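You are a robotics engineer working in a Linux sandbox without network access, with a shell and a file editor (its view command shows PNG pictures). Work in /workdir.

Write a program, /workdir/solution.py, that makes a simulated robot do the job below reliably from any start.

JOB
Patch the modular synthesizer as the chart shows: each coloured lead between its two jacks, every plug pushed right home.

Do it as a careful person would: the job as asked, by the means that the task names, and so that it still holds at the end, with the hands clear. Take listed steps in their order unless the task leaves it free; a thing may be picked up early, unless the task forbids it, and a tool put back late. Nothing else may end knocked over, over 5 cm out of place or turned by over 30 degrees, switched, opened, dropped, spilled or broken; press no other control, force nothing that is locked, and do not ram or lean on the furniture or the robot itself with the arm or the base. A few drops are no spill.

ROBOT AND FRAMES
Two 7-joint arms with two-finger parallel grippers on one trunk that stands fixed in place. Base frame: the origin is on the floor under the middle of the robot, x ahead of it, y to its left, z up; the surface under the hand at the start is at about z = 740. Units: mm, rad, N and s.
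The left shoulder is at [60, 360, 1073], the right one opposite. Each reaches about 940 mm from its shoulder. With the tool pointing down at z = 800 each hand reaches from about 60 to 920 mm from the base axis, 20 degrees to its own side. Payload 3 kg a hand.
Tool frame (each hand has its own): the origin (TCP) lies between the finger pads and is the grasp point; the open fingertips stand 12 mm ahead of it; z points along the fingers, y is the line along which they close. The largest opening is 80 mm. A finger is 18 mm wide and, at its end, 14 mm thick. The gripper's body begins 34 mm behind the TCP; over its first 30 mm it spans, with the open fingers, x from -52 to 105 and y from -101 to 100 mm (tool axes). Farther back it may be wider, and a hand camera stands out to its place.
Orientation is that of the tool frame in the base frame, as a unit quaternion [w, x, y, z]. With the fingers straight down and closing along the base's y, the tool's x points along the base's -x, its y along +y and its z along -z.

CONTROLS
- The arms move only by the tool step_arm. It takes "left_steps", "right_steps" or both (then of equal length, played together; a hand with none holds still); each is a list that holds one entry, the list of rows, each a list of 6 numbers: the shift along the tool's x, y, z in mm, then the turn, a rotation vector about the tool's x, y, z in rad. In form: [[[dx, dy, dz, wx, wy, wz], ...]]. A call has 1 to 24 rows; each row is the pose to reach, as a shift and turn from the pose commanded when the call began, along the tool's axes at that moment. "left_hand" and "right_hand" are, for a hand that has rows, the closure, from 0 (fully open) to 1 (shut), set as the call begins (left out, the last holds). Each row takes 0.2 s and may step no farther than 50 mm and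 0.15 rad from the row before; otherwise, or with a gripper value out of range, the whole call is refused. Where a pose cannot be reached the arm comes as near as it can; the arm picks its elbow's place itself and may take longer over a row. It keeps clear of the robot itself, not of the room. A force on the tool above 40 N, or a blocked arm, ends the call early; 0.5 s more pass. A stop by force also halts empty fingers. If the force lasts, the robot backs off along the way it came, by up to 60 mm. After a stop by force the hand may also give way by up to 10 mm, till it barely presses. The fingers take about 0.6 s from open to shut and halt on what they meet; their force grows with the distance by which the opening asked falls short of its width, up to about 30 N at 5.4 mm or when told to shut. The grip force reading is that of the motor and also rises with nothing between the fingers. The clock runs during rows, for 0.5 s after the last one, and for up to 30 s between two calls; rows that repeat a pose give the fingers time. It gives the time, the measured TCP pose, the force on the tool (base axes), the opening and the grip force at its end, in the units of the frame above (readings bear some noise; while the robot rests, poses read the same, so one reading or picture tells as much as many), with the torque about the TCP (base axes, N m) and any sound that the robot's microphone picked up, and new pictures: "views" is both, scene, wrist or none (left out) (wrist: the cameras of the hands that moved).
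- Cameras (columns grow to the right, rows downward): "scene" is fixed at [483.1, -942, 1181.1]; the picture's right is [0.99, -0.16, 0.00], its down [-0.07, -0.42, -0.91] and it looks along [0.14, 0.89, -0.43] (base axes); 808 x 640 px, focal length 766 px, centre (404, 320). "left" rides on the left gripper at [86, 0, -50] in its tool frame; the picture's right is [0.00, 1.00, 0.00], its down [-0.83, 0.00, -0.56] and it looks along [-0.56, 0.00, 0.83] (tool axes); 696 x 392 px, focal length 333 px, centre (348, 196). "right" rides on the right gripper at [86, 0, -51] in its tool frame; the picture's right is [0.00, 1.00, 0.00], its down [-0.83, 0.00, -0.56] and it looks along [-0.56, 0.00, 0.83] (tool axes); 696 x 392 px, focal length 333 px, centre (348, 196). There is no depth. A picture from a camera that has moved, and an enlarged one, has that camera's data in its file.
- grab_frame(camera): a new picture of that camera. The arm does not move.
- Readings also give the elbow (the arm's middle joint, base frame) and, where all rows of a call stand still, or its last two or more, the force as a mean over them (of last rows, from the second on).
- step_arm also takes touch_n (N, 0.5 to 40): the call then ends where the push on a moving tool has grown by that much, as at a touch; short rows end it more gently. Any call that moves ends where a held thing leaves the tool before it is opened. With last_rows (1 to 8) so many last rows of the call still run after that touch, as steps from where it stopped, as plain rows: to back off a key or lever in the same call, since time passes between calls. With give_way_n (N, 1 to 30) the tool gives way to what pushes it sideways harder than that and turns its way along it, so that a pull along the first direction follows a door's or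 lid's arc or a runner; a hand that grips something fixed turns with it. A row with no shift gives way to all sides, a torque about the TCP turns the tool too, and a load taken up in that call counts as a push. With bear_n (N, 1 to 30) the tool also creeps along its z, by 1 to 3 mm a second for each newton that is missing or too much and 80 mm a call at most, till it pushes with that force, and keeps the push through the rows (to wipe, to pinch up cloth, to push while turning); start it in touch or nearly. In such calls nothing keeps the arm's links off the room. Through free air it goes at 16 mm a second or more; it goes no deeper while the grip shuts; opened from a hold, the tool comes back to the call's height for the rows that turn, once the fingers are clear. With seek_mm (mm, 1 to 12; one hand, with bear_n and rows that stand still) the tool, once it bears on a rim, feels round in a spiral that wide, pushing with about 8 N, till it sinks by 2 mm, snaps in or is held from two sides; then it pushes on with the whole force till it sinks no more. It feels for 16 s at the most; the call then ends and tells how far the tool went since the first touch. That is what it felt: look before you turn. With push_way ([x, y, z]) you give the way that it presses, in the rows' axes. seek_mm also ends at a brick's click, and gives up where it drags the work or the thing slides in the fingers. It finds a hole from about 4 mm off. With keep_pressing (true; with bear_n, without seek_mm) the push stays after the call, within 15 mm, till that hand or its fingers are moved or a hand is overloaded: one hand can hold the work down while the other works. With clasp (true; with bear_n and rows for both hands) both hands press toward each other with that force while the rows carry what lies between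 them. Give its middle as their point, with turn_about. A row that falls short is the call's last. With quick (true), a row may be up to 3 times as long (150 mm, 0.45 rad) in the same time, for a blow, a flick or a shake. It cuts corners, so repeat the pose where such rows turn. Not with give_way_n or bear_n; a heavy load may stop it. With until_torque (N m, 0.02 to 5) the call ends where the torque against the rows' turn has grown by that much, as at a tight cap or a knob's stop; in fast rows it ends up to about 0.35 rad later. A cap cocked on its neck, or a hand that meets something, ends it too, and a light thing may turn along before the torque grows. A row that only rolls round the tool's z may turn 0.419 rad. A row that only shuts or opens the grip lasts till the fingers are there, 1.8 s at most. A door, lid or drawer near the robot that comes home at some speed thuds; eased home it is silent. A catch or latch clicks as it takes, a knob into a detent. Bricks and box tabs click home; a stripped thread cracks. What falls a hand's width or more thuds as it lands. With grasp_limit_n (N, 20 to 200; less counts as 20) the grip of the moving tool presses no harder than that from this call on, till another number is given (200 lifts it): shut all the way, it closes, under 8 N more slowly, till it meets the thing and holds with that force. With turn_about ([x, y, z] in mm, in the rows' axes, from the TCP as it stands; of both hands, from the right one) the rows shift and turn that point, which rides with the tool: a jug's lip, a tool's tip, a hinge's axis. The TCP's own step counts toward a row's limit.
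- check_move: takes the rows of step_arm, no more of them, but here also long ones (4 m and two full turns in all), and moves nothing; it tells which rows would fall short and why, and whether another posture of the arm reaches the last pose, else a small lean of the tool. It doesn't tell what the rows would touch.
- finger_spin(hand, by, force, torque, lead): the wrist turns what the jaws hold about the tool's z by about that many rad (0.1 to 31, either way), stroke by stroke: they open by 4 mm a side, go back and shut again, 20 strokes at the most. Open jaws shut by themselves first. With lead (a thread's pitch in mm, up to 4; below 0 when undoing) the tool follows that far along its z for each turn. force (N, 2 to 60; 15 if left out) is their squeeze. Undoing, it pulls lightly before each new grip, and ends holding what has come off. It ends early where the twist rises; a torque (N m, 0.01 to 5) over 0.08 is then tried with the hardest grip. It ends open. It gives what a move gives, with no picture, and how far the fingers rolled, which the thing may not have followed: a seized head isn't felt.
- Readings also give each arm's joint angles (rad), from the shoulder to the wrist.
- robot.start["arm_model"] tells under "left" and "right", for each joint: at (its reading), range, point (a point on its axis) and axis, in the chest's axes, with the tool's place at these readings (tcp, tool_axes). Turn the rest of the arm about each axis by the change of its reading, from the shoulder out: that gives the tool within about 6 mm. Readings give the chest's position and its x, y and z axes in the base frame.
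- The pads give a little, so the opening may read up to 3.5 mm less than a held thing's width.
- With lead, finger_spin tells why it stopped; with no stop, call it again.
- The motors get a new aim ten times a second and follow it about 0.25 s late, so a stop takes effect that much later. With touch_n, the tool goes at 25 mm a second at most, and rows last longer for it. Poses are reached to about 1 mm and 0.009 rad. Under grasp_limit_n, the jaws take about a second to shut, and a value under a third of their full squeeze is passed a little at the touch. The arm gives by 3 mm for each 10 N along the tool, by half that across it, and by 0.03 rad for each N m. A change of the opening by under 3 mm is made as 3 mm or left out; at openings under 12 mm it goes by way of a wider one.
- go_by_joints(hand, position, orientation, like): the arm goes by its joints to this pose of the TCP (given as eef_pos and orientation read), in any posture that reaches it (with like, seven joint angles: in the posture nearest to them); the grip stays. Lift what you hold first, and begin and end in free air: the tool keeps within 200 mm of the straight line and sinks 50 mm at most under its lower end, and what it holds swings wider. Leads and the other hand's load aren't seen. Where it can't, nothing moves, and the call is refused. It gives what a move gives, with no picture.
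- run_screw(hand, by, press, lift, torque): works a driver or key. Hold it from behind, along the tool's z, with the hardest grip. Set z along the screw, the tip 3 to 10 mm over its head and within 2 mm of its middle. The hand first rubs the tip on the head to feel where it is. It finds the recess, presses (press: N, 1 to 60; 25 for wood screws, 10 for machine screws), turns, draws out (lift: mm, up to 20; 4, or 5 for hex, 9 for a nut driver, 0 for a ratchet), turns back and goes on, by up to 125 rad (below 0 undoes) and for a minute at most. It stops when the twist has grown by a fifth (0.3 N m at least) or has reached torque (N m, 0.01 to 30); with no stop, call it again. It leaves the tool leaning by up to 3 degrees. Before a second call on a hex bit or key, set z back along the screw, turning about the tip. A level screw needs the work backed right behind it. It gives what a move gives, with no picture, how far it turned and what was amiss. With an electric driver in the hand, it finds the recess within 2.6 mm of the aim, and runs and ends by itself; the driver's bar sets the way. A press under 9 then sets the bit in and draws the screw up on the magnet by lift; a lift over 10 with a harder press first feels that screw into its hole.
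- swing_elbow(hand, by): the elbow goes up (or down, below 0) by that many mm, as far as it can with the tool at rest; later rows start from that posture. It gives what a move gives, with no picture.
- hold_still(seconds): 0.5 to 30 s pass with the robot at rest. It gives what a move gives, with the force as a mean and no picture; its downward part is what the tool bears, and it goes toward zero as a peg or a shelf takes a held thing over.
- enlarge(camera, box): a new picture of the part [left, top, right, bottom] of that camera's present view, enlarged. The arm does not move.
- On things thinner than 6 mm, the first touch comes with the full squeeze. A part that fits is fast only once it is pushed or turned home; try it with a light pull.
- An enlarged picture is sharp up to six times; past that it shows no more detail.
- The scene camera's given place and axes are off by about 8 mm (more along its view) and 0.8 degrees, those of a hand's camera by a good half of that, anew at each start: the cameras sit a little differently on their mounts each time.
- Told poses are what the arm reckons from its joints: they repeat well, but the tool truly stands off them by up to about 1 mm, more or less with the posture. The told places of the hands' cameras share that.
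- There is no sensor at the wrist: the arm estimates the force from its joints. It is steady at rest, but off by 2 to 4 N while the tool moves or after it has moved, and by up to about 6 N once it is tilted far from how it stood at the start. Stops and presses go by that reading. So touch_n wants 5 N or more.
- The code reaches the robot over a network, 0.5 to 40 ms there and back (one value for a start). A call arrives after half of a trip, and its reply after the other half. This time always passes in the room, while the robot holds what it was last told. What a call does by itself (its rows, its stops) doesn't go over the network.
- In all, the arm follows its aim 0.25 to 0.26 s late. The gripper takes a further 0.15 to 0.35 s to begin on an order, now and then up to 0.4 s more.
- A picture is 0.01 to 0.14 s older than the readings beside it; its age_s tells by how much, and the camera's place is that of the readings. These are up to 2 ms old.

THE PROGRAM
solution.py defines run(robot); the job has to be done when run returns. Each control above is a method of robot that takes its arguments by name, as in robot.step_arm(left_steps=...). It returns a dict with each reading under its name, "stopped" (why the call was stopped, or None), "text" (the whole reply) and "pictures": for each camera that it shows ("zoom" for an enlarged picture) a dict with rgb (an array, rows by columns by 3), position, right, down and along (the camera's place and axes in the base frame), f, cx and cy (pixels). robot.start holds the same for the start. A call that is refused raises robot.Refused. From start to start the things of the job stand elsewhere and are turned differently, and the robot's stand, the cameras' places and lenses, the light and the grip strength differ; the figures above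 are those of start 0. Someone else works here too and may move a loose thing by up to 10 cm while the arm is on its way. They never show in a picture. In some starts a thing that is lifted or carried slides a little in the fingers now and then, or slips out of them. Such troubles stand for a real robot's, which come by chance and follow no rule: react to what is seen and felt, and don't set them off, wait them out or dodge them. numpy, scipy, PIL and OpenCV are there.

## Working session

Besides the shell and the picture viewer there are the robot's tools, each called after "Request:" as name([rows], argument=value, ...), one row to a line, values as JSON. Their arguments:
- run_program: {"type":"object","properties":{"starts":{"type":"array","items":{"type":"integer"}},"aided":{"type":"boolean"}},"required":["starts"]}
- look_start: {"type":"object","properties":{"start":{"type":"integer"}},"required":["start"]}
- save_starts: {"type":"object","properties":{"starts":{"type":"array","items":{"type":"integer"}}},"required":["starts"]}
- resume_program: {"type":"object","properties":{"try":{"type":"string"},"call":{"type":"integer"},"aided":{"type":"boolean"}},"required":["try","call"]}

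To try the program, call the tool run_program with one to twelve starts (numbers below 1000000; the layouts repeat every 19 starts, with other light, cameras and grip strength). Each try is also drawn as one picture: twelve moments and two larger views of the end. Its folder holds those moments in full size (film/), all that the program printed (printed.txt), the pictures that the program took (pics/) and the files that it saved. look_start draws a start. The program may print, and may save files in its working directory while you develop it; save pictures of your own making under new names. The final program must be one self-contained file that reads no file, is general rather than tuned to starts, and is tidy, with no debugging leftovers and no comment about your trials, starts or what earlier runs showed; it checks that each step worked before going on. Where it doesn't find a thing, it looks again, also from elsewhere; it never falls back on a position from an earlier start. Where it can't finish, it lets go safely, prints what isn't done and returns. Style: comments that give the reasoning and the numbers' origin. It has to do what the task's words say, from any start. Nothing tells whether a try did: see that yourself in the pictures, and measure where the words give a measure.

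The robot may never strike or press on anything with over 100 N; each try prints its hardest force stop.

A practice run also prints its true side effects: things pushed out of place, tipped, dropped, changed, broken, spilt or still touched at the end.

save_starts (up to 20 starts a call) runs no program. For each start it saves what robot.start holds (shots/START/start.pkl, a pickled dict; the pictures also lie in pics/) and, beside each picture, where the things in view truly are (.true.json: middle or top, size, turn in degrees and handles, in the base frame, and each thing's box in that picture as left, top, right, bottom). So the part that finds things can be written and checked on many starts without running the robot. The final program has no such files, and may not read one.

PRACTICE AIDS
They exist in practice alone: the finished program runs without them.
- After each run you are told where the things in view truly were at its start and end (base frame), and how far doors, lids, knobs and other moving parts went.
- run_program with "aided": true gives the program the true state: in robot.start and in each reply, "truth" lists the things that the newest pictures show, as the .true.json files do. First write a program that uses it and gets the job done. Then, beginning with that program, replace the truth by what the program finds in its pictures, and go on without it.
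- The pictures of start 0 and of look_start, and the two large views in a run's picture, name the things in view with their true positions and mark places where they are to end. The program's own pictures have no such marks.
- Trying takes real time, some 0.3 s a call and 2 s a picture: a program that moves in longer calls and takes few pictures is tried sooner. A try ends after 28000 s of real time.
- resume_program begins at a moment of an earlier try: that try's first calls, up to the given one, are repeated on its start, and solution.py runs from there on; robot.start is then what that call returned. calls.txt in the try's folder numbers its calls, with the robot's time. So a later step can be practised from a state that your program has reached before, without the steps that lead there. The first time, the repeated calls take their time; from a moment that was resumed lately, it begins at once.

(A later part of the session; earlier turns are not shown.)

```bash
cd /workdir; sed -n 500,725p src/h_job.py
```

```text
        """Where a lead that is taken up at this place hangs free."""
        y = SIDE[hand] * np.clip(SIDE[hand] * place[1], -80, 450)
        return self.arms.within_reach(hand, (max(place[0], 420), y, self.panel.table + HANG))

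    def lift(self, hand):
        """Lift a lead till it hangs free, and bring it in front of the case."""
        place = self.above(hand, self.arms.pose(hand)[0])
        front = np.clip(self.panel.jacks[:, 0].min() - 100, TABLE_FRONT, place[0])
        for goal in (place, (front, *place[1:])):
            if np.linalg.norm(self.arms.pose(hand)[0] - goal) > 10:
                self.arms.go(hand, goal, speed=150)

    def put_down(self, hand, place, axes):
        """Take what the hand holds to this place on the table, and let go of it there."""
        arms, table = self.arms, self.panel.table
        arms.go(hand, at_height(place, min(arms.pose(hand)[0][2], table + 65)), axes, speed=130)
        arms.go(hand, at_height(place, table + 16), speed=25, touch_n=6)
        arms.grip(hand, 30)
        self.holder = None
        if arms.pose(hand)[0][2] > table + 25:
            # The plug stands between the fingers. Going straight up, they could hook its cord.
            place = place - [50, 0, 0]
            arms.go(hand, at_height(place, table + 45), speed=80, opening=60)
        arms.go(hand, at_height(place, table + 220))

    def free_line(self, hand, colour):
        """A line across the free table in front of the case; it ends on this hand's side."""
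        xs = np.maximum(self.panel.jacks[:, 0].min() - [160, 130, 190, 220], TABLE_FRONT + 70)
        lines = [np.linspace([x, -80 * SIDE[hand], 0], [x, 220 * SIDE[hand], 0], 16) for x in xs]
        return max(lines, key=lambda line: self.scene.room(colour, line))

    def lay_out(self, hand, colour):
        """Lay a hanging lead out on the table, its far plug toward a giver."""
        line = self.free_line(hand, colour)
        if SIDE[hand] * self.panel.jacks[list(self.chart[colour]), 1].sum() < 0:
            line = line[::-1]  # this hand will be the giver
        self.arms.unwind(hand, at_height(line[0], self.panel.table + HANG), upright(0))
        self.put_down(hand, line[-1], upright(0))

    def straighten(self, colour, grasp):
        """Lay a hanging lead's far plug down, and have the other hand pull the cord taut by it.

        A cord keeps the kinks it is given. With them, its second plug would land against the case.
        """
        arms, hand, helper, table = self.arms, grasp.hand, OTHER[grasp.hand], self.panel.table
        line, away = self.free_line(hand, colour), level(90 * SIDE[helper])
        arms.unwind(hand, at_height(line[0], table + HANG), upright(heading(away)))
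        arms.go(hand, at_height(line[-1], table + 30), speed=130)
        snap("laid")
        try:
            arms.go(helper, at_height(line[0] + [40, 0, 0], table + 230), upright(0, 34), opening=0)
            holds = [PlugGrasp(helper, plug, BODY / 2, 1, skew, table)
                     for plug in find_plugs(arms.look(helper), colour, table) for skew in HOLD_SKEWS
                     if (plug.front - line[-1]) @ away > 170]
            holds = [hold for hold in holds if self.has_room(helper, hold.place, hold.axes)]
            if not holds:
                raise Trouble(f"the far {colour} plug lies where it can't be taken")
            arms.go(helper, holds[0].place + 150 * UP, holds[0].axes)
            hold = self.take(colour, holds[0])
            span = TAUT + 2 * (BODY + SLEEVE) - grasp.back - hold.back
            taut = arms.pose(hand)[0] + span * away
            arms.go(helper, hold.place + 18 * UP, speed=60)
            arms.go(helper, taut - 70 * away, upright(heading(-away)), speed=100)
            arms.go(helper, taut, speed=25, touch_n=7)
            snap("taut")
            arms.go(helper, arms.pose(helper)[0] - 10 * away - 12 * UP, speed=40)
            self.kinked.discard(colour)
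            self.curl[colour] = 0
        except Trouble as trouble:
            log("TROUBLE in straighten", trouble)
            print(f"Going on with a kinked cord, as {trouble}.")
        self.withdraw(helper)
        self.lift(hand)

    def drag_out(self, colour, grasp):
        """Lay the loose plug of a lead whose other plug is in where a giver gets it."""
        anchor = self.anchor(colour)
        laid = grasp.moved_to(self.landing(colour, anchor, grasp), 0)
        self.arms.go(grasp.hand, grasp.place + 55 * UP, speed=100)
        if grasp.plug:
            self.stretch(laid, self.panel.jacks[anchor])
        self.put_down(grasp.hand, laid.place, laid.axes)

    def stretch(self, laid, anchor_place):
        """Pull a lead's kinks out: away from its plug that is in, about as it is to be laid."""
        arms, hand = self.arms, laid.hand
        for swerve in (0, 15, -15, 30, -30, 45, -45):
            way = unit(level(heading(laid.plug.way) + swerve) + 0.25 * UP)
            front = anchor_place + (BODY + SLEEVE) * (UP + way) + TAUT * way
            taut = laid.moved_to(Plug(front, way), 0)
            if self.has_room(hand, taut.place, taut.axes):
                arms.go(hand, taut.place - 90 * way, taut.axes, speed=100)
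                arms.go(hand, taut.place, speed=25, touch_n=7)
                return

    def along_case(self, colour):
        """The sleeve of a loose plug that lies close in front of the case, in the panel's axes."""
        for plug in self.scene.plugs(colour):
            x, y, z = sleeve = self.panel.local(plug.front - (BODY + SLEEVE / 2) * plug.way)
            if z < 0 and -80 < x - CASE_X[0] < 0 and abs(y) < CASE_Y + 40:
                return sleeve
        return None

    def rake(self, colour, sleeve):
        """Sweep a plug away from the case with shut fingers, where open ones have no room."""
        arms, panel = self.arms, self.panel
        # They come down behind the nearest stretch of the lead that is 40 mm off the case.
        points = np.vstack([panel.local(self.scene.on_table[colour]), [sleeve] * 10])
        too_near = np.maximum(points[:, 0] - CASE_X[0] + 40, 0)
        costs = np.linalg.norm(points - sleeve, axis=1) + 9 * too_near
        x, y, _ = np.median(points[np.argsort(costs)[:10]], axis=0)
        start = panel.place([min(x + 20, CASE_X[0] - 24), y, FINGERTIP + 2 - CASE_HEIGHT])
        end = panel.place([CASE_X[0] - 115, sleeve[1], 0])
        # Leaning back, the gripper's body stays off the case and its camera off the table.
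        hand, axes = "left" if start[1] > 0 else "right", upright(panel.yaw, -15)
        self.park(OTHER[hand])
        arms.go(hand, start + [-20, 0, 170], axes, opening=0)
        arms.go(hand, start + 70 * UP, speed=90)
        arms.touch_down(hand, start)
        arms.go(hand, arms.pose(hand)[0] - 20 * panel.axes[:, 0], speed=25, touch_n=9)
        arms.go(hand, at_height(end, arms.pose(hand)[0][2] + 0.5), speed=25, touch_n=9)
        arms.go(hand, arms.pose(hand)[0] + [10, 0, 10], speed=40)
        self.rise(hand, panel.z + 195)

    # ------------------------------------------------------------------------ handing over

    def hand_over(self, giver, colour):
        """The other hand takes the plug from behind. Returns its pose in that hand."""
        arms, inserter, anchor = self.arms, OTHER[giver], self.anchor(colour)
        if anchor is None:
            point = np.array([min(self.panel.origin[0] - 130, 540), 0.0, self.panel.table + HANG])
        else:
            # In front of the plug that is in, and near enough for the cord to stay slack.
            point = self.panel.place([-115, JACK_XY[anchor, 1] + 40 * SIDE[giver], 140])
            point[1] = SIDE[giver] * min(SIDE[giver] * point[1], 100)
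            arms.go(giver, arms.pose(giver)[0] + [15, 0, 130], speed=150)
        outward = SIDE[giver] * unit(np.cross(UP, point))  # square to the way from the trunk
        sine, cosine = np.sin(np.radians(OFFER_TILT)), np.cos(np.radians(OFFER_TILT))
        way, normal = outward * sine - UP * cosine, outward * cosine + UP * sine
        offer = np.stack([way, np.cross(way, normal), -normal], 1)
        take = np.stack([normal, np.cross(way, normal), way], 1) @ turn("y", TAKE_LEAN)
        meant = np.array([GIVER_COVER - 9, 0, FINGERTIP - BODY_RADIUS])  # its front, in the giver
        arms.unwind(giver, point - offer @ meant, offer)
        offered = arms.pose(giver)
        expected = Plug(meant, [1, 0, 0]).carried_by(offered)

        # Two views with one orientation: what is left of the mount's error then nearly cancels.
        views = []
        for side in (-100, 100):
            place = expected.front + take @ [0, side * np.sign(take[0, 1]), -125]
            arms.go(inserter, place, take, opening=32)
            views.append(arms.look(inserter, expected.middle, 90))

        def doubts(plug):  # the jaws centre the plug; it can only slide or swing between them
            seen = plug.seen_from(offered)
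            return [*(seen.front - meant) / [8, 2.5, 4], *seen.way[1:] / [0.05, 0.25]]

        guesses = [Plug(meant + [slid, 0, 0], [1, 0, swung]).carried_by(offered)
                   for slid in (0, 5, -5) for swung in (0, 0.25)]
        plug = max((fit_plug(views, colour, guess, doubts, 5.0) for guess in guesses),
                   key=lambda plug: plug.match)
        cover = plug.seen_from(offered).front[0] + 9
        log("    offered", round(plug.match, 2), plug.seen_from(offered).front, plug.seen_from(offered).way * 57)
        if plug.match < 0.5 or cover > 14.5 or plug.way @ way < np.cos(np.radians(20)):
            raise Trouble(f"the {colour} plug does not sit right in the {giver} hand")

        # The pads then touch the body from 5 mm ahead of the TCP, 7 mm to either side.
        back = max(cover, GIVER_COVER) + FINGER_GAP + 7
        place = plug.front - back * plug.way - 5 * take[:, 2]
        arms.go(inserter, place - 45 * way + 15 * normal)  # from above: the cord droops below
        arms.go(inserter, place - 8 * way + 3 * normal, speed=60)
        arms.go(inserter, place, speed=20, touch_n=8)
        held = plug.seen_from(arms.pose(inserter))
        width = arms.grip(inserter, 0)
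        if not 8.5 < width < 11.1 or held.front[2] > 31:  # if wider, the cord is in the grip too
            arms.grip(inserter, 32)
            arms.go(inserter, place - 100 * way)
            raise Trouble(f"the {inserter} hand did not get the {colour} plug")
        self.holder = inserter
        arms.grip(giver, 30)
        arms.go(giver, arms.pose(giver)[0] + 100 * normal + 50 * way, speed=120)
        self.park(giver)
        return Plug(held.front * [1, 0, 1], held.way * [1, 0, 1])

    # ------------------------------------------------------------------------ plugging in

    def trail(self, hand, colour, jack, held):
        """Bring the first plug over its jack so that the second lies down where a giver gets it."""
        arms, target = self.arms, self.panel.jacks[jack]
        aim = wrap(heading(self.landing(colour, jack).front - target) - 180)
        aim = np.clip(aim - stray(hand, self.curl[colour]), -50, 50)
        twist = -SIDE[hand] * 180 + aim + 15 * (self.whim(colour) - self.whim(colour))
        way, axes = level(180 + aim), self.insertion_axes(hand, jack, twist, held.way)
        if axes is None:
            raise Trouble(f"the {hand} hand can't reach the {colour} jack")
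        # Set down farther out than the cord reaches, the second plug is dragged the last bit.
        for ahead in range(290, 190, -10):
            start = at_height(target + ahead * way, self.panel.table + HANG)
            if (start[0] > TABLE_FRONT and start[1] < arms.wall - 170
                    and SIDE[hand] * start[1] > -170 and arms.spare_reach(hand, start, axes) > 0):
                break
        arms.go(hand, start, axes, speed=150)
        arms.go(hand, start - 60 * UP - 10 * way, speed=100)
        arms.go(hand, start - 170 * UP - 120 * way, speed=110)
        return axes

    def see_held(self, view, colour, held):
        """The plug's pose in the hand. The jaws centre it; it can only slide or swing in them."""
        def doubts(plug):
            seen = plug.seen_from(view.tool)
            shift = seen.middle - held.middle
            slid = shift @ held.way
            return [slid / 4, *(shift - slid * held.way) / 0.7, *(seen.way - held.way) / 0.05]

        guesses = [Plug(held.front + slid * held.way, held.way) for slid in (0, 4, -4)]
        fits = [fit_plug([view], colour, guess.carried_by(view.tool), doubts) for guess in guesses]
        plug = max(fits, key=lambda plug: plug.match)
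        if plug.match < 0.4 and self.arms.opening(view.hand) < 8:
            raise Trouble(f"the {colour} plug is no longer in the hand")
        return plug.seen_from(view.tool) if plug.match > 0.4 else held

    def see_jack(self, view, jack):
        """The jack's place by its own ring, else by the rings round it, else by the panel's fit."""
        jacks = self.panel.jacks
        offsets = {index: view.on_plane(pixel, self.panel.z) - jacks[index]
                   for index, pixel in zip(*sight_jacks(view, self.panel))
```

```bash
cd /workdir; cat src/a_head.py src/g_scene.py; cat dev/tl.py; cat dev/dbg.py
```

```text
"""Patch the modular synthesizer as its chart shows.

A plug lies on the table but has to go in upright, between neighbours 34 mm away, and only a hand
that holds it from behind has room for that. So one hand (the giver) picks the plug up by its front
end and holds it out, and the other (the inserter) takes it along its axis and pushes it home.

Lengths are in mm, forces in N and angles in degrees; places are in the base frame unless said.
"""
import contextlib
import itertools

import cv2
import numpy as np
from scipy.optimize import least_squares
from scipy.spatial import cKDTree
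from scipy.spatial.transform import Rotation

# The synthesizer, from the middle of its front row of jacks: x to its back, y to its left.
# The jacks stand on a 34 mm grid in two rows 36 mm apart, each in a dark ring.
JACKS = {
    "SEQ CLOCK": (0, 187), "SEQ GATE": (0, 153), "SEQ PITCH": (36, 187),
    "OSC PITCH": (36, 119), "OSC SINE": (36, 85), "OSC RAMP": (0, 85),
    "ENV GATE": (0, 51), "ENV OUT": (36, 17), "LFO SINE": (0, -17), "LFO SQUARE": (36, -51),
    "FILTER IN": (36, -85), "FILTER CUTOFF": (0, -85), "FILTER OUT": (0, -119),
    "AMP LEVEL": (36, -153), "AMP OUT": (36, -187), "AMP IN": (0, -187),
}
JACK_XY = np.array(list(JACKS.values()), float)
RING_RADIUS = 6.2
CASE_X, CASE_Y, CASE_HEIGHT, KNOBS_X = (-24.0, 112.0), 218.0, 52.0, 95.0
TABLE_Z = 740.0  # from the task; the panel's measured height refines it
TABLE_FRONT = 345.0  # the table begins at this x at the latest

# A plug, measured back from the front face of its body: pin ahead, then body, sleeve and cord.
PIN, BODY, SLEEVE = 14.0, 26.0, 10.0
BODY_RADIUS, CORD_RADIUS, CORD_LENGTH = 5.45, 2.0, 296.0
HUES = {"red": 0, "orange": 24, "yellow": 47, "green": 138, "blue": 222, "purple": 270}

HANDS = ("left", "right")
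OTHER = {"left": "right", "right": "left"}
SIDE = {"left": 1.0, "right": -1.0}
UP = np.array([0.0, 0.0, 1.0])
DOWN = np.diag([-1.0, 1.0, -1.0])  # fingers down, camera toward the robot


class Trouble(Exception):
    """A step did not work; the caller looks again and tries anew."""


# ---------------------------------------------------------------------------- geometry

def unit(v):
    v = np.asarray(v, float)
    return v / np.maximum(np.linalg.norm(v, axis=-1, keepdims=True), 1e-9)


def turn(axis, degrees):
    return Rotation.from_euler(axis, degrees, degrees=True).as_matrix()


def from_rotvec(vector):
    return Rotation.from_rotvec(vector).as_matrix()


def to_rotvec(matrix):
    return Rotation.from_matrix(matrix).as_rotvec()


def heading(v):
    return np.degrees(np.arctan2(v[1], v[0]))


def level(degrees):
    """The level unit vector with this heading."""
    return turn("z", degrees)[:, 0]


def wrap(degrees):
    return (degrees + 180.0) % 360.0 - 180.0


def at_height(point, z):
    return np.array([point[0], point[1], z], float)


def upright(yaw, lean=0.0):
    """Fingers down, turned by yaw; a lean of 34 makes the hand's camera look straight down."""
    return turn("z", yaw) @ turn("y", lean) @ DOWN


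# ---------------------------------------------------------------------------- the loose leads

class Scene:
    """What views from above show of the leads: the places each covers, and its lying plugs."""

    def __init__(self, views, panel, begun):
        self.views, self.panel, self.begun = views, panel, begun
        self.on_table, self.on_panel, self._plugs = {}, {}, {}
        for colour in HUES:
            low, high = [], []
            for view in views:
                pixels = np.argwhere(view.mask(colour))[:, ::-1]
                rays = np.array([view.on_plane(pixels, z) for z in
                                 np.linspace(panel.table + CORD_RADIUS, panel.z + CORD_RADIUS, 6)])
                gaps = panel.distance(rays)
                low.append(rays[0][(gaps.min(0) > 3) & panel.in_work_area(rays[0])])
                high.append(rays[-1][gaps[-1] < -16])  # inside the cheeks, which are brown
            self.on_table[colour], self.on_panel[colour] = np.vstack(low), np.vstack(high)

    def plugs(self, colour):
        """The lead's plugs that lie on the table or the panel, each as it fits best in a view."""
        if colour not in self._plugs:
            panel, distinct = self.panel, []
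            found = [plug for view in self.views for plug in find_plugs(view, colour, panel.table)
                     if panel.distance(plug.front) > 0 and panel.in_work_area(plug.front)]
            if self.lies_on_panel(colour):
                found += [plug for view in self.views for plug in find_plugs(view, colour, panel.z)
                          if panel.distance(plug.front) < -16 and plug.match > 0.75]
            for plug in sorted(found, key=lambda plug: -plug.match):
                if all(np.linalg.norm(plug.middle - known.middle) > 18 for known in distinct):
                    distinct.append(plug)
            self._plugs[colour] = distinct[:2]
        return self._plugs[colour]

    def lies_on_panel(self, colour):
        """Whether a loose lead shows on the panel with 100 pixels, which is 30 mm of cord."""
        return colour not in self.begun and len(self.on_panel[colour]) > 100

    def room(self, colour, points):
        """How near the other leads come to the points; more than 40 mm counts as 40."""
        others = np.vstack([self.on_table[other] for other in HUES if other != colour])
        if len(others) < 5:
            return 40.0
        # The fifth nearest, since single pixels may be grain.
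        gaps = cKDTree(others[:, :2]).query(np.atleast_2d(points)[:, :2], 5)[0][:, -1]
        return min(gaps.min(), 40.0)

    def in_own_way(self, colour, grasp):
        """How surely (0 to 1) another part of the same lead lies under or between the fingers."""
        offsets = self.on_table[colour] - grasp.point
        along, across = np.abs(offsets @ grasp.way), np.abs(offsets @ np.cross(UP, grasp.way))
        # Seen aslant, the part itself looks up to 6 mm wider; a plug's pin shows no colour.
        length, own = (10 + PIN, BODY_RADIUS + 6) if grasp.plug else (10, CORD_RADIUS + 5)
        beside = np.sort(across[(along < length) & (across > own)])
        if colour in self.begun or len(beside) <= 12:  # pixels: 3 mm of cord
            return 0.0
        return np.clip((grasp.opening / 2 + 15 - beside[12]) / 4, 0, 1)

    def curl(self, colour, plug):
        """1 if the lead's other plug lies left of where this one points, -1 if right, else 0."""
        return sum(np.sign(np.cross(plug.way, other.middle - plug.middle)[2])
                   for other in self.plugs(colour) if other is not plug)

    def meets_case(self, colour):
        """Whether the lead comes so close to the case that it may run on underneath."""
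        return (self.panel.distance(self.on_table[colour]) < 12).sum() > 3


def find_wall(view, z):
    """The y at which the table ends on the left; a wall stands there, within the elbow's reach."""
    x = view.place[0]  # the camera looks straight down
    points = grid((x - 100, x + 60), (470, 700), z, 2.0)
    profile = np.median(view.sample(view.brightness(), points), axis=0)
    profile = profile[view.inside(points, 2).all(0)]
    steps = np.abs(profile[4:] - profile[:-4])
    return points[0, steps.argmax() + 2 if steps.max() > 0.1 else len(profile) - 1, 1]


def cord_near(points, point):
    """The middle and the way of the stretch of cord within 12 mm of point, or None."""
    near = points[np.linalg.norm(points - point, axis=1) < 12]
    if len(near) < 12:
        return None
    _, spread, ways = np.linalg.svd(near - near.mean(0), full_matrices=False)
    return (near.mean(0), ways[0]) if spread[0] > 1.8 * spread[1] else None


class Grasp:
    """Fingers down round a point of a lead over a floor; the camera's side then points along way.

    A skew turns the hand away from that. It needs a wider opening, and the closing jaws then turn
    the lead into line. facing is 1 if way points on to the lead's nearer end, else -1.
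    """

    def __init__(self, hand, point, way, skew, floor, radius):
        self.hand, self.skew, self.floor = hand, skew, floor
        self.plug, self.back, self.giving, self.by_sleeve = None, None, False, False
        self.point, self.way = np.array(point, float), unit(at_height(way, 0))
        # The hand leans with a tipped plug, up to where its camera comes near the table.
        slope = np.degrees(np.arcsin(way[2]))
        self.axes = upright(heading(-self.way) + skew, np.clip(slope, -15, 15) * (abs(slope) > 6))
        self.opening = 2 * radius + 9.5 + 22 * np.tan(np.radians(abs(skew)))
        z, lowest = point[2] - radius + FINGERTIP, floor + np.abs(self.axes[2]) @ [9, 0, FINGERTIP]
        self.hovers = z > lowest + 3
        z = z if self.hovers else lowest
        self.place = point + self.axes[:, 2] / self.axes[2, 2] * (z - point[2])

    def footprint(self):
        half = self.opening / 2 + 14
        return self.place + grid((-9, 10), (-half, half + 1), 0, 3).reshape(-1, 3) @ self.axes.T


class PlugGrasp(Grasp):
    """A grasp so far back from a plug's front."""

    def __init__(self, hand, plug, back, facing, skew, floor):
        point = plug.front - back * plug.way
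        super().__init__(hand, point, facing * plug.way, skew, floor, BODY_RADIUS)
        self.plug, self.back, self.facing = plug, back, facing
        self.giving = back < BODY / 4  # the rest of the body is left for the other hand
        self.by_sleeve = back > BODY

    def moved_to(self, plug, skew):
        return PlugGrasp(self.hand, plug, self.back, self.facing, skew, self.floor)


class CordGrasp(Grasp):
    """A grasp round the cord; end is the nearest plug, if one was seen."""

    def __init__(self, hand, point, way, skew, floor, end):
        super().__init__(hand, point, way, skew, floor, CORD_RADIUS)
        self.end, self.facing = end, np.copysign(1, (end.middle - point) @ self.way) if end else 1

    def moved_to(self, plug, skew):
        # Held up to 120 mm from its plug, the cord stays slack and the hand off the case.
        back = min(np.linalg.norm(self.end.front - self.point), 70)
        point = at_height(plug.front - back * plug.way, self.point[2])
        return CordGrasp(self.hand, point, self.facing * plug.way, skew, self.floor, plug)
import pickle,glob,time,sys,os
src=''.join(open(f).read() for f in sorted(glob.glob('/workdir/src/[a-z]_*.py')))
open('/workdir/dev/_all.py','w').write(src)
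sys.path.insert(0,'/workdir/dev')
from _all import *
np.set_printoptions(precision=2, suppress=True, linewidth=170)
def old(s,n,gain=None,mount=np.zeros(6)):
    p=pickle.load(open(f'/workdir/runs/008_start{s}/p{n:03d}.pkl','rb'))
    v=View(p,p['cam'],p['pose_'+p['cam']],mount,white_balance(p['rgb']) if gain is None else gain); v.truth=p['truth']; return v
def load(run,n):
    d=pickle.load(open(f'/workdir/runs/{run}/v{n:03d}.pkl','rb')); p=d['picture']; p['rgb']=cv2.imdecode(p['rgb'],1)
    v=View(p,d['hand'],d['tool'],d['mount'],d['gain'],d['solids']); v.truth=d['truth']; v.who=d['who']; v.raw=p['rgb']; v.n=n; v.call=d['call']; return v
def show(ims,cols=2,scale=1.0,out='/workdir/dev/m0.png'):
    L=[]
    for im in ims:
        if isinstance(im,View):
            t=f'{getattr(im,"n","")} {getattr(im,"who","")} {im.hand}'; im=np.clip(getattr(im,'draw',im.rgb),0,255).astype(np.uint8).copy()
            im=cv2.resize(im,None,fx=scale,fy=scale,interpolation=cv2.INTER_AREA); cv2.putText(im,t,(4,14),0,.45,(255,255,0),1,cv2.LINE_AA)
        else: im=cv2.resize(np.clip(im,0,255).astype(np.uint8),None,fx=scale,fy=scale,interpolation=cv2.INTER_AREA)
        L.append(im)
    h=max(i.shape[0] for i in L); w=max(i.shape[1] for i in L); M=np.zeros((h*(-(-len(L)//cols)),w*cols,3),np.uint8)
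    for k,i in enumerate(L): M[k//cols*h:k//cols*h+i.shape[0],k%cols*w:k%cols*w+i.shape[1]]=i
    cv2.imwrite(out,M[...,::-1])
def mark(v,pts,col=(255,255,255),r=1):
    if not hasattr(v,'draw'): v.draw=np.clip(v.rgb,0,255).astype(np.uint8).copy()
    for u in v.project(np.array(pts).reshape(-1,3)):
        if np.abs(u).max()<5000: cv2.circle(v.draw,(int(round(u[0])),int(round(u[1]))),r,col,-1 if r<3 else 1)
def markplug(v,p):
    pts,nr=outline(v.place,p); s=v.shows(pts+nr); mark(v,pts[s]); mark(v,pts[~s],(255,0,255)); mark(v,[p.tip],(0,255,255),2)
import re
def rounds(run): return open(f'/workdir/runs/{run}/log.txt').read().split('== round')
def views_of(run,r,who): return [int(x) for x in re.findall(r'v(\d+) \w+ '+who,rounds(run)[r])]


# ============================================================================ development only
import pickle, time, traceback
np.set_printoptions(precision=1, suppress=True, linewidth=250, legacy="1.25")
_count = itertools.count()
_view, _call, _run = Arms.view, Arms.call, run
_log = open("log.txt", "w")
def log(*a): print(*a, file=_log, flush=True)
def _dbg_view(self, hand, picture):
    v = _view(self, hand, picture)
    v.n = next(_count)
    p = dict(picture); p["rgb"] = cv2.imencode(".jpg", np.asarray(p["rgb"]), [cv2.IMWRITE_JPEG_QUALITY, 98, cv2.IMWRITE_JPEG_SAMPLING_FACTOR, cv2.IMWRITE_JPEG_SAMPLING_FACTOR_444])[1]
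    who = [f.name for f in traceback.extract_stack()[:-1] if f.name not in ("look", "enlarge", "<listcomp>", "look_from")][-1]
    job = globals().get("_job")
    pickle.dump(dict(picture=p, hand=hand, tool=v.tool, mount=self.mount[hand], gain=self.gain[hand], solids=v.solids,
                     panel=job and job.panel and (job.panel.origin, job.panel.yaw), colour=job and job.colour,
                     truth=self.state.get("truth"), who=who, call=getattr(self, "calls", 0)), open(f"v{v.n:03d}.pkl", "wb"))
    log(f"    v{v.n:03d} {hand} {who} f={v.f:.0f}")
    return v
def _dbg_call(self, control, **kw):
    self.calls = getattr(self, "calls", 0) + 1
    r = _call(self, control, **kw)
    if control not in ("grab_frame", "enlarge"):
        who = [f.name for f in traceback.extract_stack()[:-1] if f.name not in ("go", "move", "step", "grip", "by_joints")][-1]
        opts = {k: (round(v, 2) if isinstance(v, float) else v) for k, v in kw.items() if not k.endswith("_steps") and k not in ("push_way", "like", "position", "orientation")}
        heard = [l for l in r["text"].split("\n") if l.startswith("heard") or "since the first touch" in l]
        for h in HANDS:
            if h + "_steps" in kw or kw.get("hand") == h:
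                log(f"    c{self.calls} t={r['time_s']} {who} {h[0].upper()} p={np.array(r[h+'_eef_pos'])} F={np.array(r[h+'_wrist_force'])} op={r[h+'_opening']}"
                    f" q={np.array(r[h+'_joint angles'])} ey={r[h+'_elbow'][1]:.0f} {opts or ''} {heard or ''} {(r['stopped'] or '')[:130]}")
    return r
Arms.view, Arms.call = _dbg_view, _dbg_call
def snap(tag=""):
    p = _job.arms.call("grab_frame", camera="scene")["pictures"]["scene"]
    cv2.imwrite(f"s{_job.arms.calls:04d}_{tag}.jpg", np.asarray(p["rgb"])[..., ::-1])
def _after(name):
    f = getattr(Job, name)
    def g(self, *a, **k):
        r = f(self, *a, **k); snap(name); return r
    g.__name__ = name; setattr(Job, name, g)
_advance = Job.advance
class _Stop(BaseException): pass
def _dbg_advance(self, colours):
    self.rounds = getattr(self, "rounds", 0) + 1
    if self.rounds > MAX_ROUNDS: raise _Stop()
    pickle.dump(dict(panel=(self.panel.origin, self.panel.yaw), plan=self.plan, wall=self.arms.wall, chart=self.chart, seated=self.seated, tries=self.tries, freed=self.freed, mount=self.arms.mount, gain=self.arms.gain),
                open(f"state{self.arms.calls:04d}.pkl", "wb"))
    log(f"== round {self.rounds} after call {self.arms.calls}, real {time.time() - _t0:.0f} s, cpu {time.process_time():.0f} s, seated {sorted(self.seated)}")
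    return _advance(self, colours)
Job.advance = _dbg_advance
_init = Job.__init__
def _dbg_init(self, robot):
    global _job
    _init(self, robot); _job = self
Job.__init__ = _dbg_init
MAX_ROUNDS = 99
def run(robot):
    global _t0
    _t0 = time.time()
    try:
        _run(robot)
    except _Stop:
        pass
    except BaseException:
        log(traceback.format_exc()); print("CRASH", traceback.format_exc()[-300:])
    log("END seated", sorted(_job.seated), f"real {time.time() - _t0:.0f} s")
    print("seated", len(_job.seated))
```

```bash
cd /workdir; cat src/f_hands.py; sed -n 1,186p src/e_plug.py
```

```text
# ---------------------------------------------------------------------------- the arms

FINGERTIP = 12.0  # ahead of the TCP
ELBOW_ROOM = 150.0  # to be kept from the wall: the arm is up to 110 mm thick on that side of it
HOME_FORCE = 18.0  # takes a plug that has snapped in to its stop; it slides in the pads at about 23


def hand_boxes(opening):
    """The gripper as boxes (low, high) in tool axes: fingers, their cranks, body, box, camera."""
    gap = opening / 2
    boxes = [((-9, gap, -12), (9, gap + 14, 12)), ((-11, gap + 4, -36), (11, gap + 28, -8))]
    boxes += [((low[0], -high[1], low[2]), (high[0], -low[1], high[2])) for low, high in boxes]
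    boxes += [((-24, -101, -46), (24, 101, -34)), ((-33, -103, -110), (33, 103, -46)),
              ((-52, -22, -110), (-30, 22, -48)), ((68, -17, -70), (106, 17, -34))]
    return np.array(boxes, float)


UNDERSIDE = np.vstack([np.linspace((x, low[1], high[2]), (x, high[1], high[2]), 25)
                       for low, high in hand_boxes(40) for x in np.linspace(low[0], high[0], 5)])


class Chain:
    """One arm's joints, from the robot's model of it."""

    def __init__(self, start, hand):
        model = start["arm_model"][hand]
        self.home, self.limits = np.array(model["at"]), np.transpose(model["range"])
        self.points = np.vstack([model["point"], model["tcp"]]) + start["chest position"]
        self.hinges, self.axes = unit(model["axis"]), np.transpose(model["tool_axes"])

    def tool(self, angles, joints=7):
        """The tool's place and axes. After 3 joints, the place is the elbow's."""
        place, turned = self.points[0], np.eye(3)
        turns = from_rotvec(self.hinges * (angles - self.home)[:, None])
        for own, link in zip(turns[:joints], np.diff(self.points, axis=0)):
            turned = turned @ own
            place = place + turned @ link
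        return place, turned @ self.axes

    def elbow_up(self, place, axes):
        """Joint angles for a pose with the upper arm hardly rolled: the elbow is then up and in."""
        def misses(angles):
            tool = self.tool(angles)
            return [*(tool[0] - place), *300 * to_rotvec(tool[1] @ axes.T), 20 * (angles[2] - 0.25)]

        return least_squares(misses, self.home, bounds=self.limits).x


class Arms:
    """The robot's controls in terms of poses in the base frame."""

    def __init__(self, robot):
        self.robot, self.state, self.heard = robot, dict(robot.start), []
        self.wall = 500.0  # the y of the wall on the left; taken as near till it has been seen
        self.strain = {}  # for a hand that presses, how far its aim lies beyond where it stands
        self.mount = {hand: np.zeros(6) for hand in HANDS}
        self.gain = {hand: np.ones(3) for hand in HANDS}
        self.lens = {hand: self.view(hand, robot.start["pictures"][hand]) for hand in HANDS}
        self.chain = {hand: Chain(robot.start, hand) for hand in HANDS}
        self.shoulder = {hand: self.chain[hand].points[0] for hand in HANDS}

    def call(self, control, **arguments):
        reply = getattr(self.robot, control)(**arguments)
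        self.state.update(reply)
        self.heard += [line for line in reply["text"].splitlines() if line.startswith("heard")]
        return reply

    def count(self, sound):
        """How often this sound has been heard so far."""
        return sum(sound in line for line in self.heard)

    def pose(self, hand):
        w, x, y, z = self.state[hand + "_orientation"]
        place = np.array(self.state[hand + "_eef_pos"], float)
        return place, Rotation.from_quat([x, y, z, w]).as_matrix()

    def force(self, hand):
        return np.array(self.state[hand + "_wrist_force"], float)

    def opening(self, hand):
        return self.state[hand + "_opening"]

    def view(self, hand, picture):
        solids = [(*self.pose(other), low - 1, high + 1) for other in HANDS
                  for low, high in hand_boxes(self.opening(other))[:7 if other == hand else 8]]
        return View(picture, hand, self.pose(hand), self.mount[hand], self.gain[hand], solids)

    def look(self, hand, at=None, width=None):
        """A picture of the hand's camera; with at, an enlarged one about width mm wide there."""
        if at is None:
            return self.view(hand, self.call("grab_frame", camera=hand)["pictures"][hand])
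        lens = self.lens[hand]
        lens.remount(self.mount[hand])
        place, axes = self.pose(hand)
        point = lens.tool[0] + lens.tool[1] @ ((at - place) @ axes)
        depth = max((point - lens.place) @ lens.axes[:, 2], 1.0)
        return self.enlarge(hand, lens.project(point), width * lens.f / depth)

    def enlarge(self, hand, pixel, width):
        size = np.array(self.lens[hand].rgb.shape[1::-1])
        half = size * np.clip(width / size[0], 1 / 6, 0.95) / 2
        middle = np.clip(pixel, half, size - half)
        box = [int(round(side)) for side in (*(middle - half), *(middle + half))]
        return self.view(hand, self.call("enlarge", camera=hand, box=box)["pictures"]["zoom"])

    def attitude(self, hand, place, axes):
        """An orientation as a tilt from straight down and a twist that the last joint can follow.

        That joint turns 164 degrees either way from where the camera points 45 degrees outward of
        the shoulder, so the twist is counted from there. Also returns how far off that it is.
        """
        sine = np.cross(-UP, axes[:, 2])
        tilt = unit(sine) * np.arctan2(np.linalg.norm(sine), -axes[2, 2])
        twist = heading(-(from_rotvec(tilt).T @ axes)[:, 0])
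        middle = heading(place - 207 * axes[:, 2] - self.shoulder[hand]) - 45 * SIDE[hand]
        return tilt, middle + wrap(twist - middle), abs(wrap(twist - middle))

    def spare_reach(self, hand, place, axes):
        """How many mm the pose lies inside the hand's reach; below 0 if it can't be taken.

        From the arm's model: the wrist is 207 mm behind the TCP and 88 mm off the tool's axis, and
        the elbow lets it be 215 to 719 mm from the shoulder.
        """
        to_flange = place - 207 * axes[:, 2] - self.shoulder[hand]
        outward = unit(to_flange - (to_flange @ axes[:, 2]) * axes[:, 2])
        span = np.linalg.norm(to_flange - 88 * outward)
        return min(712 - span, span - 250, 3 * (156 - self.attitude(hand, place, axes)[2]))

    def within_reach(self, hand, place, axes=None):
        """The place, drawn toward the shoulder as far as the hand needs; axes None keeps them."""
        place, axes = np.array(place, float), self.pose(hand)[1] if axes is None else axes
        while np.linalg.norm(place - 207 * axes[:, 2] - self.shoulder[hand]) > 760:
            place += 10 * unit(self.shoulder[hand] - place)
        return place

    def move(self, goals, speed=200.0, opening=None, **options):
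        """Take hands along straight lines to goals, {hand: (place, axes)}; axes None keeps them.

        Returns whether the move was ended by the touch that the options asked for.
        """
        paths, rows = {}, 1.0
        self.relax(*goals)
        for hand, (place, axes) in goals.items():
            start, start_axes = self.pose(hand)
            tilt, twist, _ = self.attitude(hand, start, start_axes)
            end = self.attitude(hand, place, start_axes if axes is None else axes)
            shift, swing, spin = place - start, end[0] - tilt, end[1] - twist
            if axes is None or abs(wrap(spin)) < 8:
                spin = wrap(spin)
            paths[hand] = (start, shift, tilt, swing, twist, spin)
            rows = max(rows, np.linalg.norm(shift) / (0.2 * speed),
                       np.hypot(np.linalg.norm(swing), np.radians(spin)) / 0.125)
        calls = int(np.ceil(rows / 21))
        count = int(np.ceil(rows / calls))
        # Easing in and out keeps a hanging lead from swinging, and the last picture sharp.
        shares = np.cumsum([0.3, 0.7] + [1.0] * (count - 2) + [0.7, 0.3] if count > 1 else [1.0])
        for part in range(calls):
            steps = {}
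            for hand, (start, shift, tilt, swing, twist, spin) in paths.items():
                place, axes = self.pose(hand)
                steps[hand] = [
                    [*(start + s * shift - place) @ axes,
                     *to_rotvec(axes.T @ from_rotvec(tilt + s * swing) @ upright(twist + s * spin))]
                    for s in (part + shares / shares[-1]) / calls]
            if self.step(steps, opening, **options):
                return True
            if "left" in goals and self.state["left_elbow"][1] > max(self.wall - ELBOW_ROOM, 400):
                self.call("swing_elbow", hand="left", by=150)  # up is also in
        for hand, (place, _) in goals.items():
            if np.linalg.norm(self.pose(hand)[0] - place) > 15:
                raise Trouble(f"the {hand} hand fell short of its goal")
        return False

    def step(self, steps, opening=None, pressing=False, **options):
        """Play rows, {hand: rows}. Returns whether they were ended by a touch that was expected."""
        for hand, rows in steps.items():
            options[hand + "_steps"] = [np.array(rows, float).tolist()]
            if opening is not None:
                options[hand + "_hand"] = float(1 - opening / 80)
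        stopped = self.call("step_arm", **options)["stopped"]
        # Hard on hard, a touch can peak at the force limit before it is felt.
        if stopped and not ("force on the tool" in stopped and (pressing or "touch_n" in options)):
            raise Trouble(f"a move was {stopped}")
        return bool(stopped)

    def go(self, hand, place, axes=None, **options):
        return self.move({hand: (np.array(place, float), axes)}, **options)

    def by_joints(self, hand, place, axes, angles):
        """Go to a pose by the joints, in the posture nearest to angles. Returns whether it did."""
        x, y, z, w = Rotation.from_matrix(axes).as_quat()
        try:
            reply = self.call("go_by_joints", hand=hand, position=list(place),
                              orientation=[w, x, y, z], like=list(angles))
        except self.robot.Refused:
            log("NOTE refused")
            return False
        if reply["stopped"]:
            raise Trouble(f"a move was {reply['stopped']}")
        return True

    def unwind(self, hand, place, axes):
        """Go to a pose with the elbow up: a straight move that tilts the hand swings it outward."""
        self.relax(hand)
        start, goal = self.state[hand + "_joint angles"], self.chain[hand].elbow_up(place, axes)
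        lowest = min(self.pose(hand)[0][2], place[2]) - 20
        elbow_y = [self.chain[hand].tool(angles, 3)[0][1] for angles in np.linspace(start, goal, 9)]
        if max(elbow_y) > max(self.wall - ELBOW_ROOM, elbow_y[0] + 20, elbow_y[-1] + 20):
            self.go(hand, place, axes, speed=150)
            return
        if self.by_joints(hand, place, axes, goal):
            return
        # A long way round for the wrist may be refused whole, yet be taken in parts.
        for angles in np.linspace(start, goal, 4)[1:3]:
            between = self.chain[hand].tool(angles)
            if between[0][2] > lowest:
                self.by_joints(hand, *between, angles)
        if not self.by_joints(hand, place, axes, goal):
            self.go(hand, place, axes, speed=150)

    def roll_back(self):
        """Turn the left shoulder back if a straight move has rolled it over.

        Its first and third joints line up when the upper arm is upright, so there they can turn
        against each other without swinging the elbow out to the wall.
        """
        roll = self.state["left_joint angles"][0]
        if roll < 1.5:
            return
        # Both postures have the fingers pointing down, over 300 mm above the table.
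        for angles in np.array([(roll, 0, 0.2 - roll, 1.9, 0, 1.24, 0.25),
                                (0.1, 0.15, 0.1, 1.9, 0, 1.09, 0.25)]):
            self.by_joints("left", *self.chain["left"].tool(angles), angles)

    def touch_down(self, hand, place):
        """Down to a place just above something hard, and slowly on; either part ends at a touch."""
        if not (self.go(hand, place + 2.5 * UP, speed=18, touch_n=6)
                or self.go(hand, place - 1.5 * UP, speed=4, touch_n=6)):
            self.strain[hand] = min(place[2] - 1.5 - self.pose(hand)[0][2], 0) * UP

    def grip(self, hand, opening):
        self.relax(hand)
        for _ in range(3):
            with contextlib.suppress(Trouble):  # a jolt as the pads meet something halts them
                self.step({hand: [np.zeros(6)] * 2}, opening)
                break
        return self.opening(hand)

    def press(self, hand, force, travel, unloaded):
        """Push straight down till the force has grown by that much from its unloaded reading.

        The push ends early if the hand sinks by more than travel, and stays till the hand is next
        moved. The arm gives about 1 mm to 2 N, but aslant, and the side force that comes of it
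        would jam a plug; so each step also goes a little with the side force.
        """
        start, axes = self.pose(hand)
        aim, snaps = start + self.strain.get(hand, 0), self.count("snap")
        for _ in range(25):
            load = self.force(hand) - unloaded
            missing = (force if self.count("snap") == snaps else HOME_FORCE) - load[2]
            if missing < 0 or start[2] - self.pose(hand)[0][2] > travel:
                break
            shift = np.append(0.2 * load[:2], -np.clip((14 - load[2]) / 3, 1.5, 3.5))
            self.strain.pop(hand, None)  # a stop by force takes the strain away
            if self.step({hand: [[*shift @ axes, 0, 0, 0]] * 2}, pressing=True):
                break
            aim += shift
            self.strain[hand] = aim - self.pose(hand)[0]

    def relax(self, *hands):
        for hand in set(hands) & set(self.strain):
            back = -self.strain.pop(hand) @ self.pose(hand)[1]
            self.step({hand: [[*share * back, 0, 0, 0] for share in (0.5, 1.0)]})


# ---------------------------------------------------------------------------- plugs

class Plug:
    """A plug's pose: the middle of its body's front face and the way its pin points."""

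    def __init__(self, front, way, match=1.0):
        self.front, self.way, self.match = np.array(front, float), unit(way), match

    @property
    def tip(self):
        return self.front + PIN * self.way

    @property
    def middle(self):
        return self.front - BODY / 2 * self.way

    def seen_from(self, tool):
        return Plug((self.front - tool[0]) @ tool[1], self.way @ tool[1], self.match)

    def carried_by(self, tool):
        return Plug(tool[0] + tool[1] @ self.front, tool[1] @ self.way, self.match)


def outline(eye, plug):
    """Points on a plug's coloured outline as seen from eye, and their outward normals.

    The pin is bare metal and hardly shows against table or panel, so it is left out.
    """
    sight = unit(plug.middle - eye)
    side = unit(np.cross(plug.way, sight))
    ahead = unit(plug.way - (plug.way @ sight) * sight)
    rim = np.cross(plug.way, side)
    rim *= np.sign(rim @ ahead + 1e-9)
    slant = abs(plug.way @ sight)
    rings = [(back, BODY_RADIUS) for back in np.arange(1.5, BODY - 1, 1.5)]
    hidden = 1.5 + 4.0 * slant / np.sqrt(1.001 - slant ** 2)  # of the sleeve, by the body's edge
    rings += [(BODY + back, 3.7 - 0.13 * back) for back in np.arange(hidden, SLEEVE - 0.9, 1.5)]
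    points = [plug.front - back * plug.way + sign * radius * side
              for back, radius in rings for sign in (-1, 1)]
    normals = [sign * side for _ in rings for sign in (-1, 1)]
    for share in (0.1, 0.3, 0.45, 0.55, 0.65, 0.75, 0.82):
        rest = np.sqrt(1 - share ** 2)
        for sign in (-1, 1):
            spoke = BODY_RADIUS * (sign * share * side + rest * rim)
            normal = unit(sign * share * slant * side + rest * ahead)
            if share > 0.4 or plug.way @ sight > 0:  # else the pin is in front of the rim
                points.append(plug.front + spoke)
                normals.append(normal)
            if share > 0.7:  # the shoulder, beside the sleeve
                points.append(plug.front - BODY * plug.way - spoke)
                normals.append(-normal)
    return np.array(points), np.array(normals)


def find_edges(view, colour, points, normals, reach):
    """How far along each normal (mm) the colour ends, nearest to the point; NaN if it doesn't."""
    pixel = np.linalg.norm(points[0] - view.place) / view.f
    step = pixel / 2
    offsets = np.arange(-np.ceil(reach / step) - 8, np.ceil(reach / step) + 9) * step
    lines = points[:, None] + normals[:, None] * offsets[:, None]
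    inside = cv2.blur(view.sample(view.mask(colour), lines), (5, 1))
    ends = (inside[:, :-1] >= 0.5) & (inside[:, 1:] < 0.5) & (np.abs(offsets[1:]) <= reach + pixel)
    end = np.where(ends, np.abs(offsets[1:]), np.inf).argmin(1)
    # The mask's border moves with blur and shade; the steepest change beside it does not.
    channels = [view.sample(np.ascontiguousarray(view.rgb[..., k]), lines) for k in range(3)]
    change = cv2.GaussianBlur(np.linalg.norm(np.diff(channels, axis=2), axis=0), (7, 1), 1.5)
    beside = np.abs(np.arange(change.shape[1]) - end[:, None]) <= 3
    weight = np.where(beside, change, 0) ** 4 + beside * 1e-9
    found = weight @ (offsets[1:] - step / 2) / weight.sum(1)
    return np.where(ends.any(1), found, np.nan)


def fit_plug(views, colour, guess, doubts, reach=4.0):
    """Fit a plug to its outline in the views, starting from guess.

    doubts(plug) gives what else is known about it, as errors in standard deviations. The result's
    match is the share of the outline in sight that lies on an edge of the colour.
    """
    across = np.linalg.svd(guess.way[None])[2][1:]

    def posed(x):
        return Plug(guess.front + x[:3], guess.way + x[3:5] / 20 @ across)

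    x, match = np.zeros(5), 0.0
    for reach in (reach, reach, reach / 2, reach / 2, 1.0, 0.7):
        plug, edges, in_sight = posed(x), [], 0
        for view in views:
            points, normals = outline(view.place, plug)
            shown = view.shows(points + normals)
            in_sight += shown.sum()
            offsets = find_edges(view, colour, points, normals, reach)
            used = shown & np.isfinite(offsets)
            arms = points[used] - plug.front
            edges.append((arms, normals[used], offsets[used]))
        arms, normals, offsets = (np.concatenate(part) for part in zip(*edges))
        if len(offsets) < 8:
            return Plug(guess.front, guess.way, 0.0)

        def misses(x):
            moved = posed(x)
            swing = np.cross(plug.way, moved.way)
            shifts = moved.front - plug.front + np.cross(swing, arms)
            return (shifts * normals).sum(1) - offsets

        scale = max(reach / 3, 0.2)
        # The last term holds a plug whose ends are out of sight, and so could slide for ever.
        x = least_squares(lambda x: np.concatenate(
            [np.arctan(misses(x) / scale) * scale / 0.3, doubts(posed(x)), x / 30]), x).x
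        match = (np.abs(misses(x)) < 0.6).sum() / max(in_sight, 1)
    return Plug(posed(x).front, posed(x).way, match)


def lying_at(z):
    """What is known of a plug that lies on a top at z: it may have one end on a cord."""
    return lambda plug: [(plug.front[2] - z - BODY_RADIUS) / 1.5, plug.way[2] / 0.06]


def fit_standing(view, colour, jack):
    """The plug that stands in the jack at this place; only its height is open."""
    def doubts(plug):
        return [*(plug.front - jack) / [0.3, 0.3, 20.0], *plug.way[:2] / 0.03]

    return max((fit_plug([view], colour, Plug(jack + proud * UP, -UP), doubts, 3.0)
                for proud in (0, 4, 8)), key=lambda plug: plug.match)


def find_plugs(view, colour, z):
    """The plugs of this colour that lie on a top at z, the best match first."""
    corners = view.on_plane([[0, 0], [695, 0], [0, 391], [695, 391]], z)
    low, high = np.clip([corners.min(0), corners.max(0)], [200, -620, z], [1000, 620, z])
    if min(high[:2] - low[:2]) < 30:
        return []
    points = grid((low[0], high[0]), (low[1], high[1]), z + BODY_RADIUS)
    mask = view.mask(colour)
    thick = cv2.blur(view.sample(mask, points), (7, 7))
    count, labels = cv2.connectedComponents(np.uint8(thick > 0.85))
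    plugs = []
    for label in range(1, count):
        blob = points[labels == label]
        if not 8 < len(blob) < 900:
            continue
        shifts = grid((-9, 10), (-9, 10), 0, 1.5).reshape(-1, 1, 3)
        best = (0.0, None)
        for angle in range(0, 360, 8):
            plug = Plug(blob.mean(0) + BODY / 2 * level(angle), level(angle))
            edge, normals = outline(view.place, plug)
            cord = plug.front - np.arange(BODY, BODY + SLEEVE + 6, 2.0)[:, None] * plug.way
            step = (view.sample(mask, edge - 1.8 * normals + shifts)
                    * (1 - view.sample(mask, edge + 1.8 * normals + shifts))).mean(1)
            scores = step * (0.4 + 0.6 * view.sample(mask, cord + shifts).mean(1))
            if scores.max() > best[0]:
                best = (scores.max(), Plug(plug.front + shifts[scores.argmax(), 0], plug.way))
        if best[0] > 0.55:
            plug = fit_plug([view], colour, best[1], lying_at(z), 2.0)
            plugs.append(Plug(plug.front, plug.way, best[0]))
    return sorted(plugs, key=lambda plug: -plug.match)


def locate_plug(views, colour, expected, floor):
    """The plug that is about where expected, from two views side by side; None if there is none.

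    Mostly it lies flat on the floor, but a curled cord can tip it or hold it up in the air.
    """
    def anyhow(plug):
        return [(plug.front[2] - floor - BODY_RADIUS) / 20, plug.way[2] / 0.5]

    best = (0.45, None)
    for height, view in itertools.product((0, 12, 24, 36, 48), views):
        for guess in find_plugs(view, colour, floor + height):
            off = np.linalg.norm((guess.front - expected.front)[:2])
            if off > 20 + height or guess.way @ expected.way < 0.5:
                continue
            tipped = [Plug(guess.front, guess.way + slope * UP) for slope in (0, -0.35, 0.35, -0.8)]
            # A free fit can bend to the pictures, so it has to match better than a flat one.
            fits = [(0.1, fit_plug(views, colour, plug, anyhow)) for plug in tipped]
            if height == 0:
                fits.append((0.0, fit_plug(views, colour, guess, lying_at(floor), 2.0)))
            for handicap, plug in fits:
                score = plug.match - handicap - off / 200
                if plug.front[2] > floor and score > best[0]:
                    best = (score, plug)
        if best[0] > 0.7:
            break
    return best[1]
```

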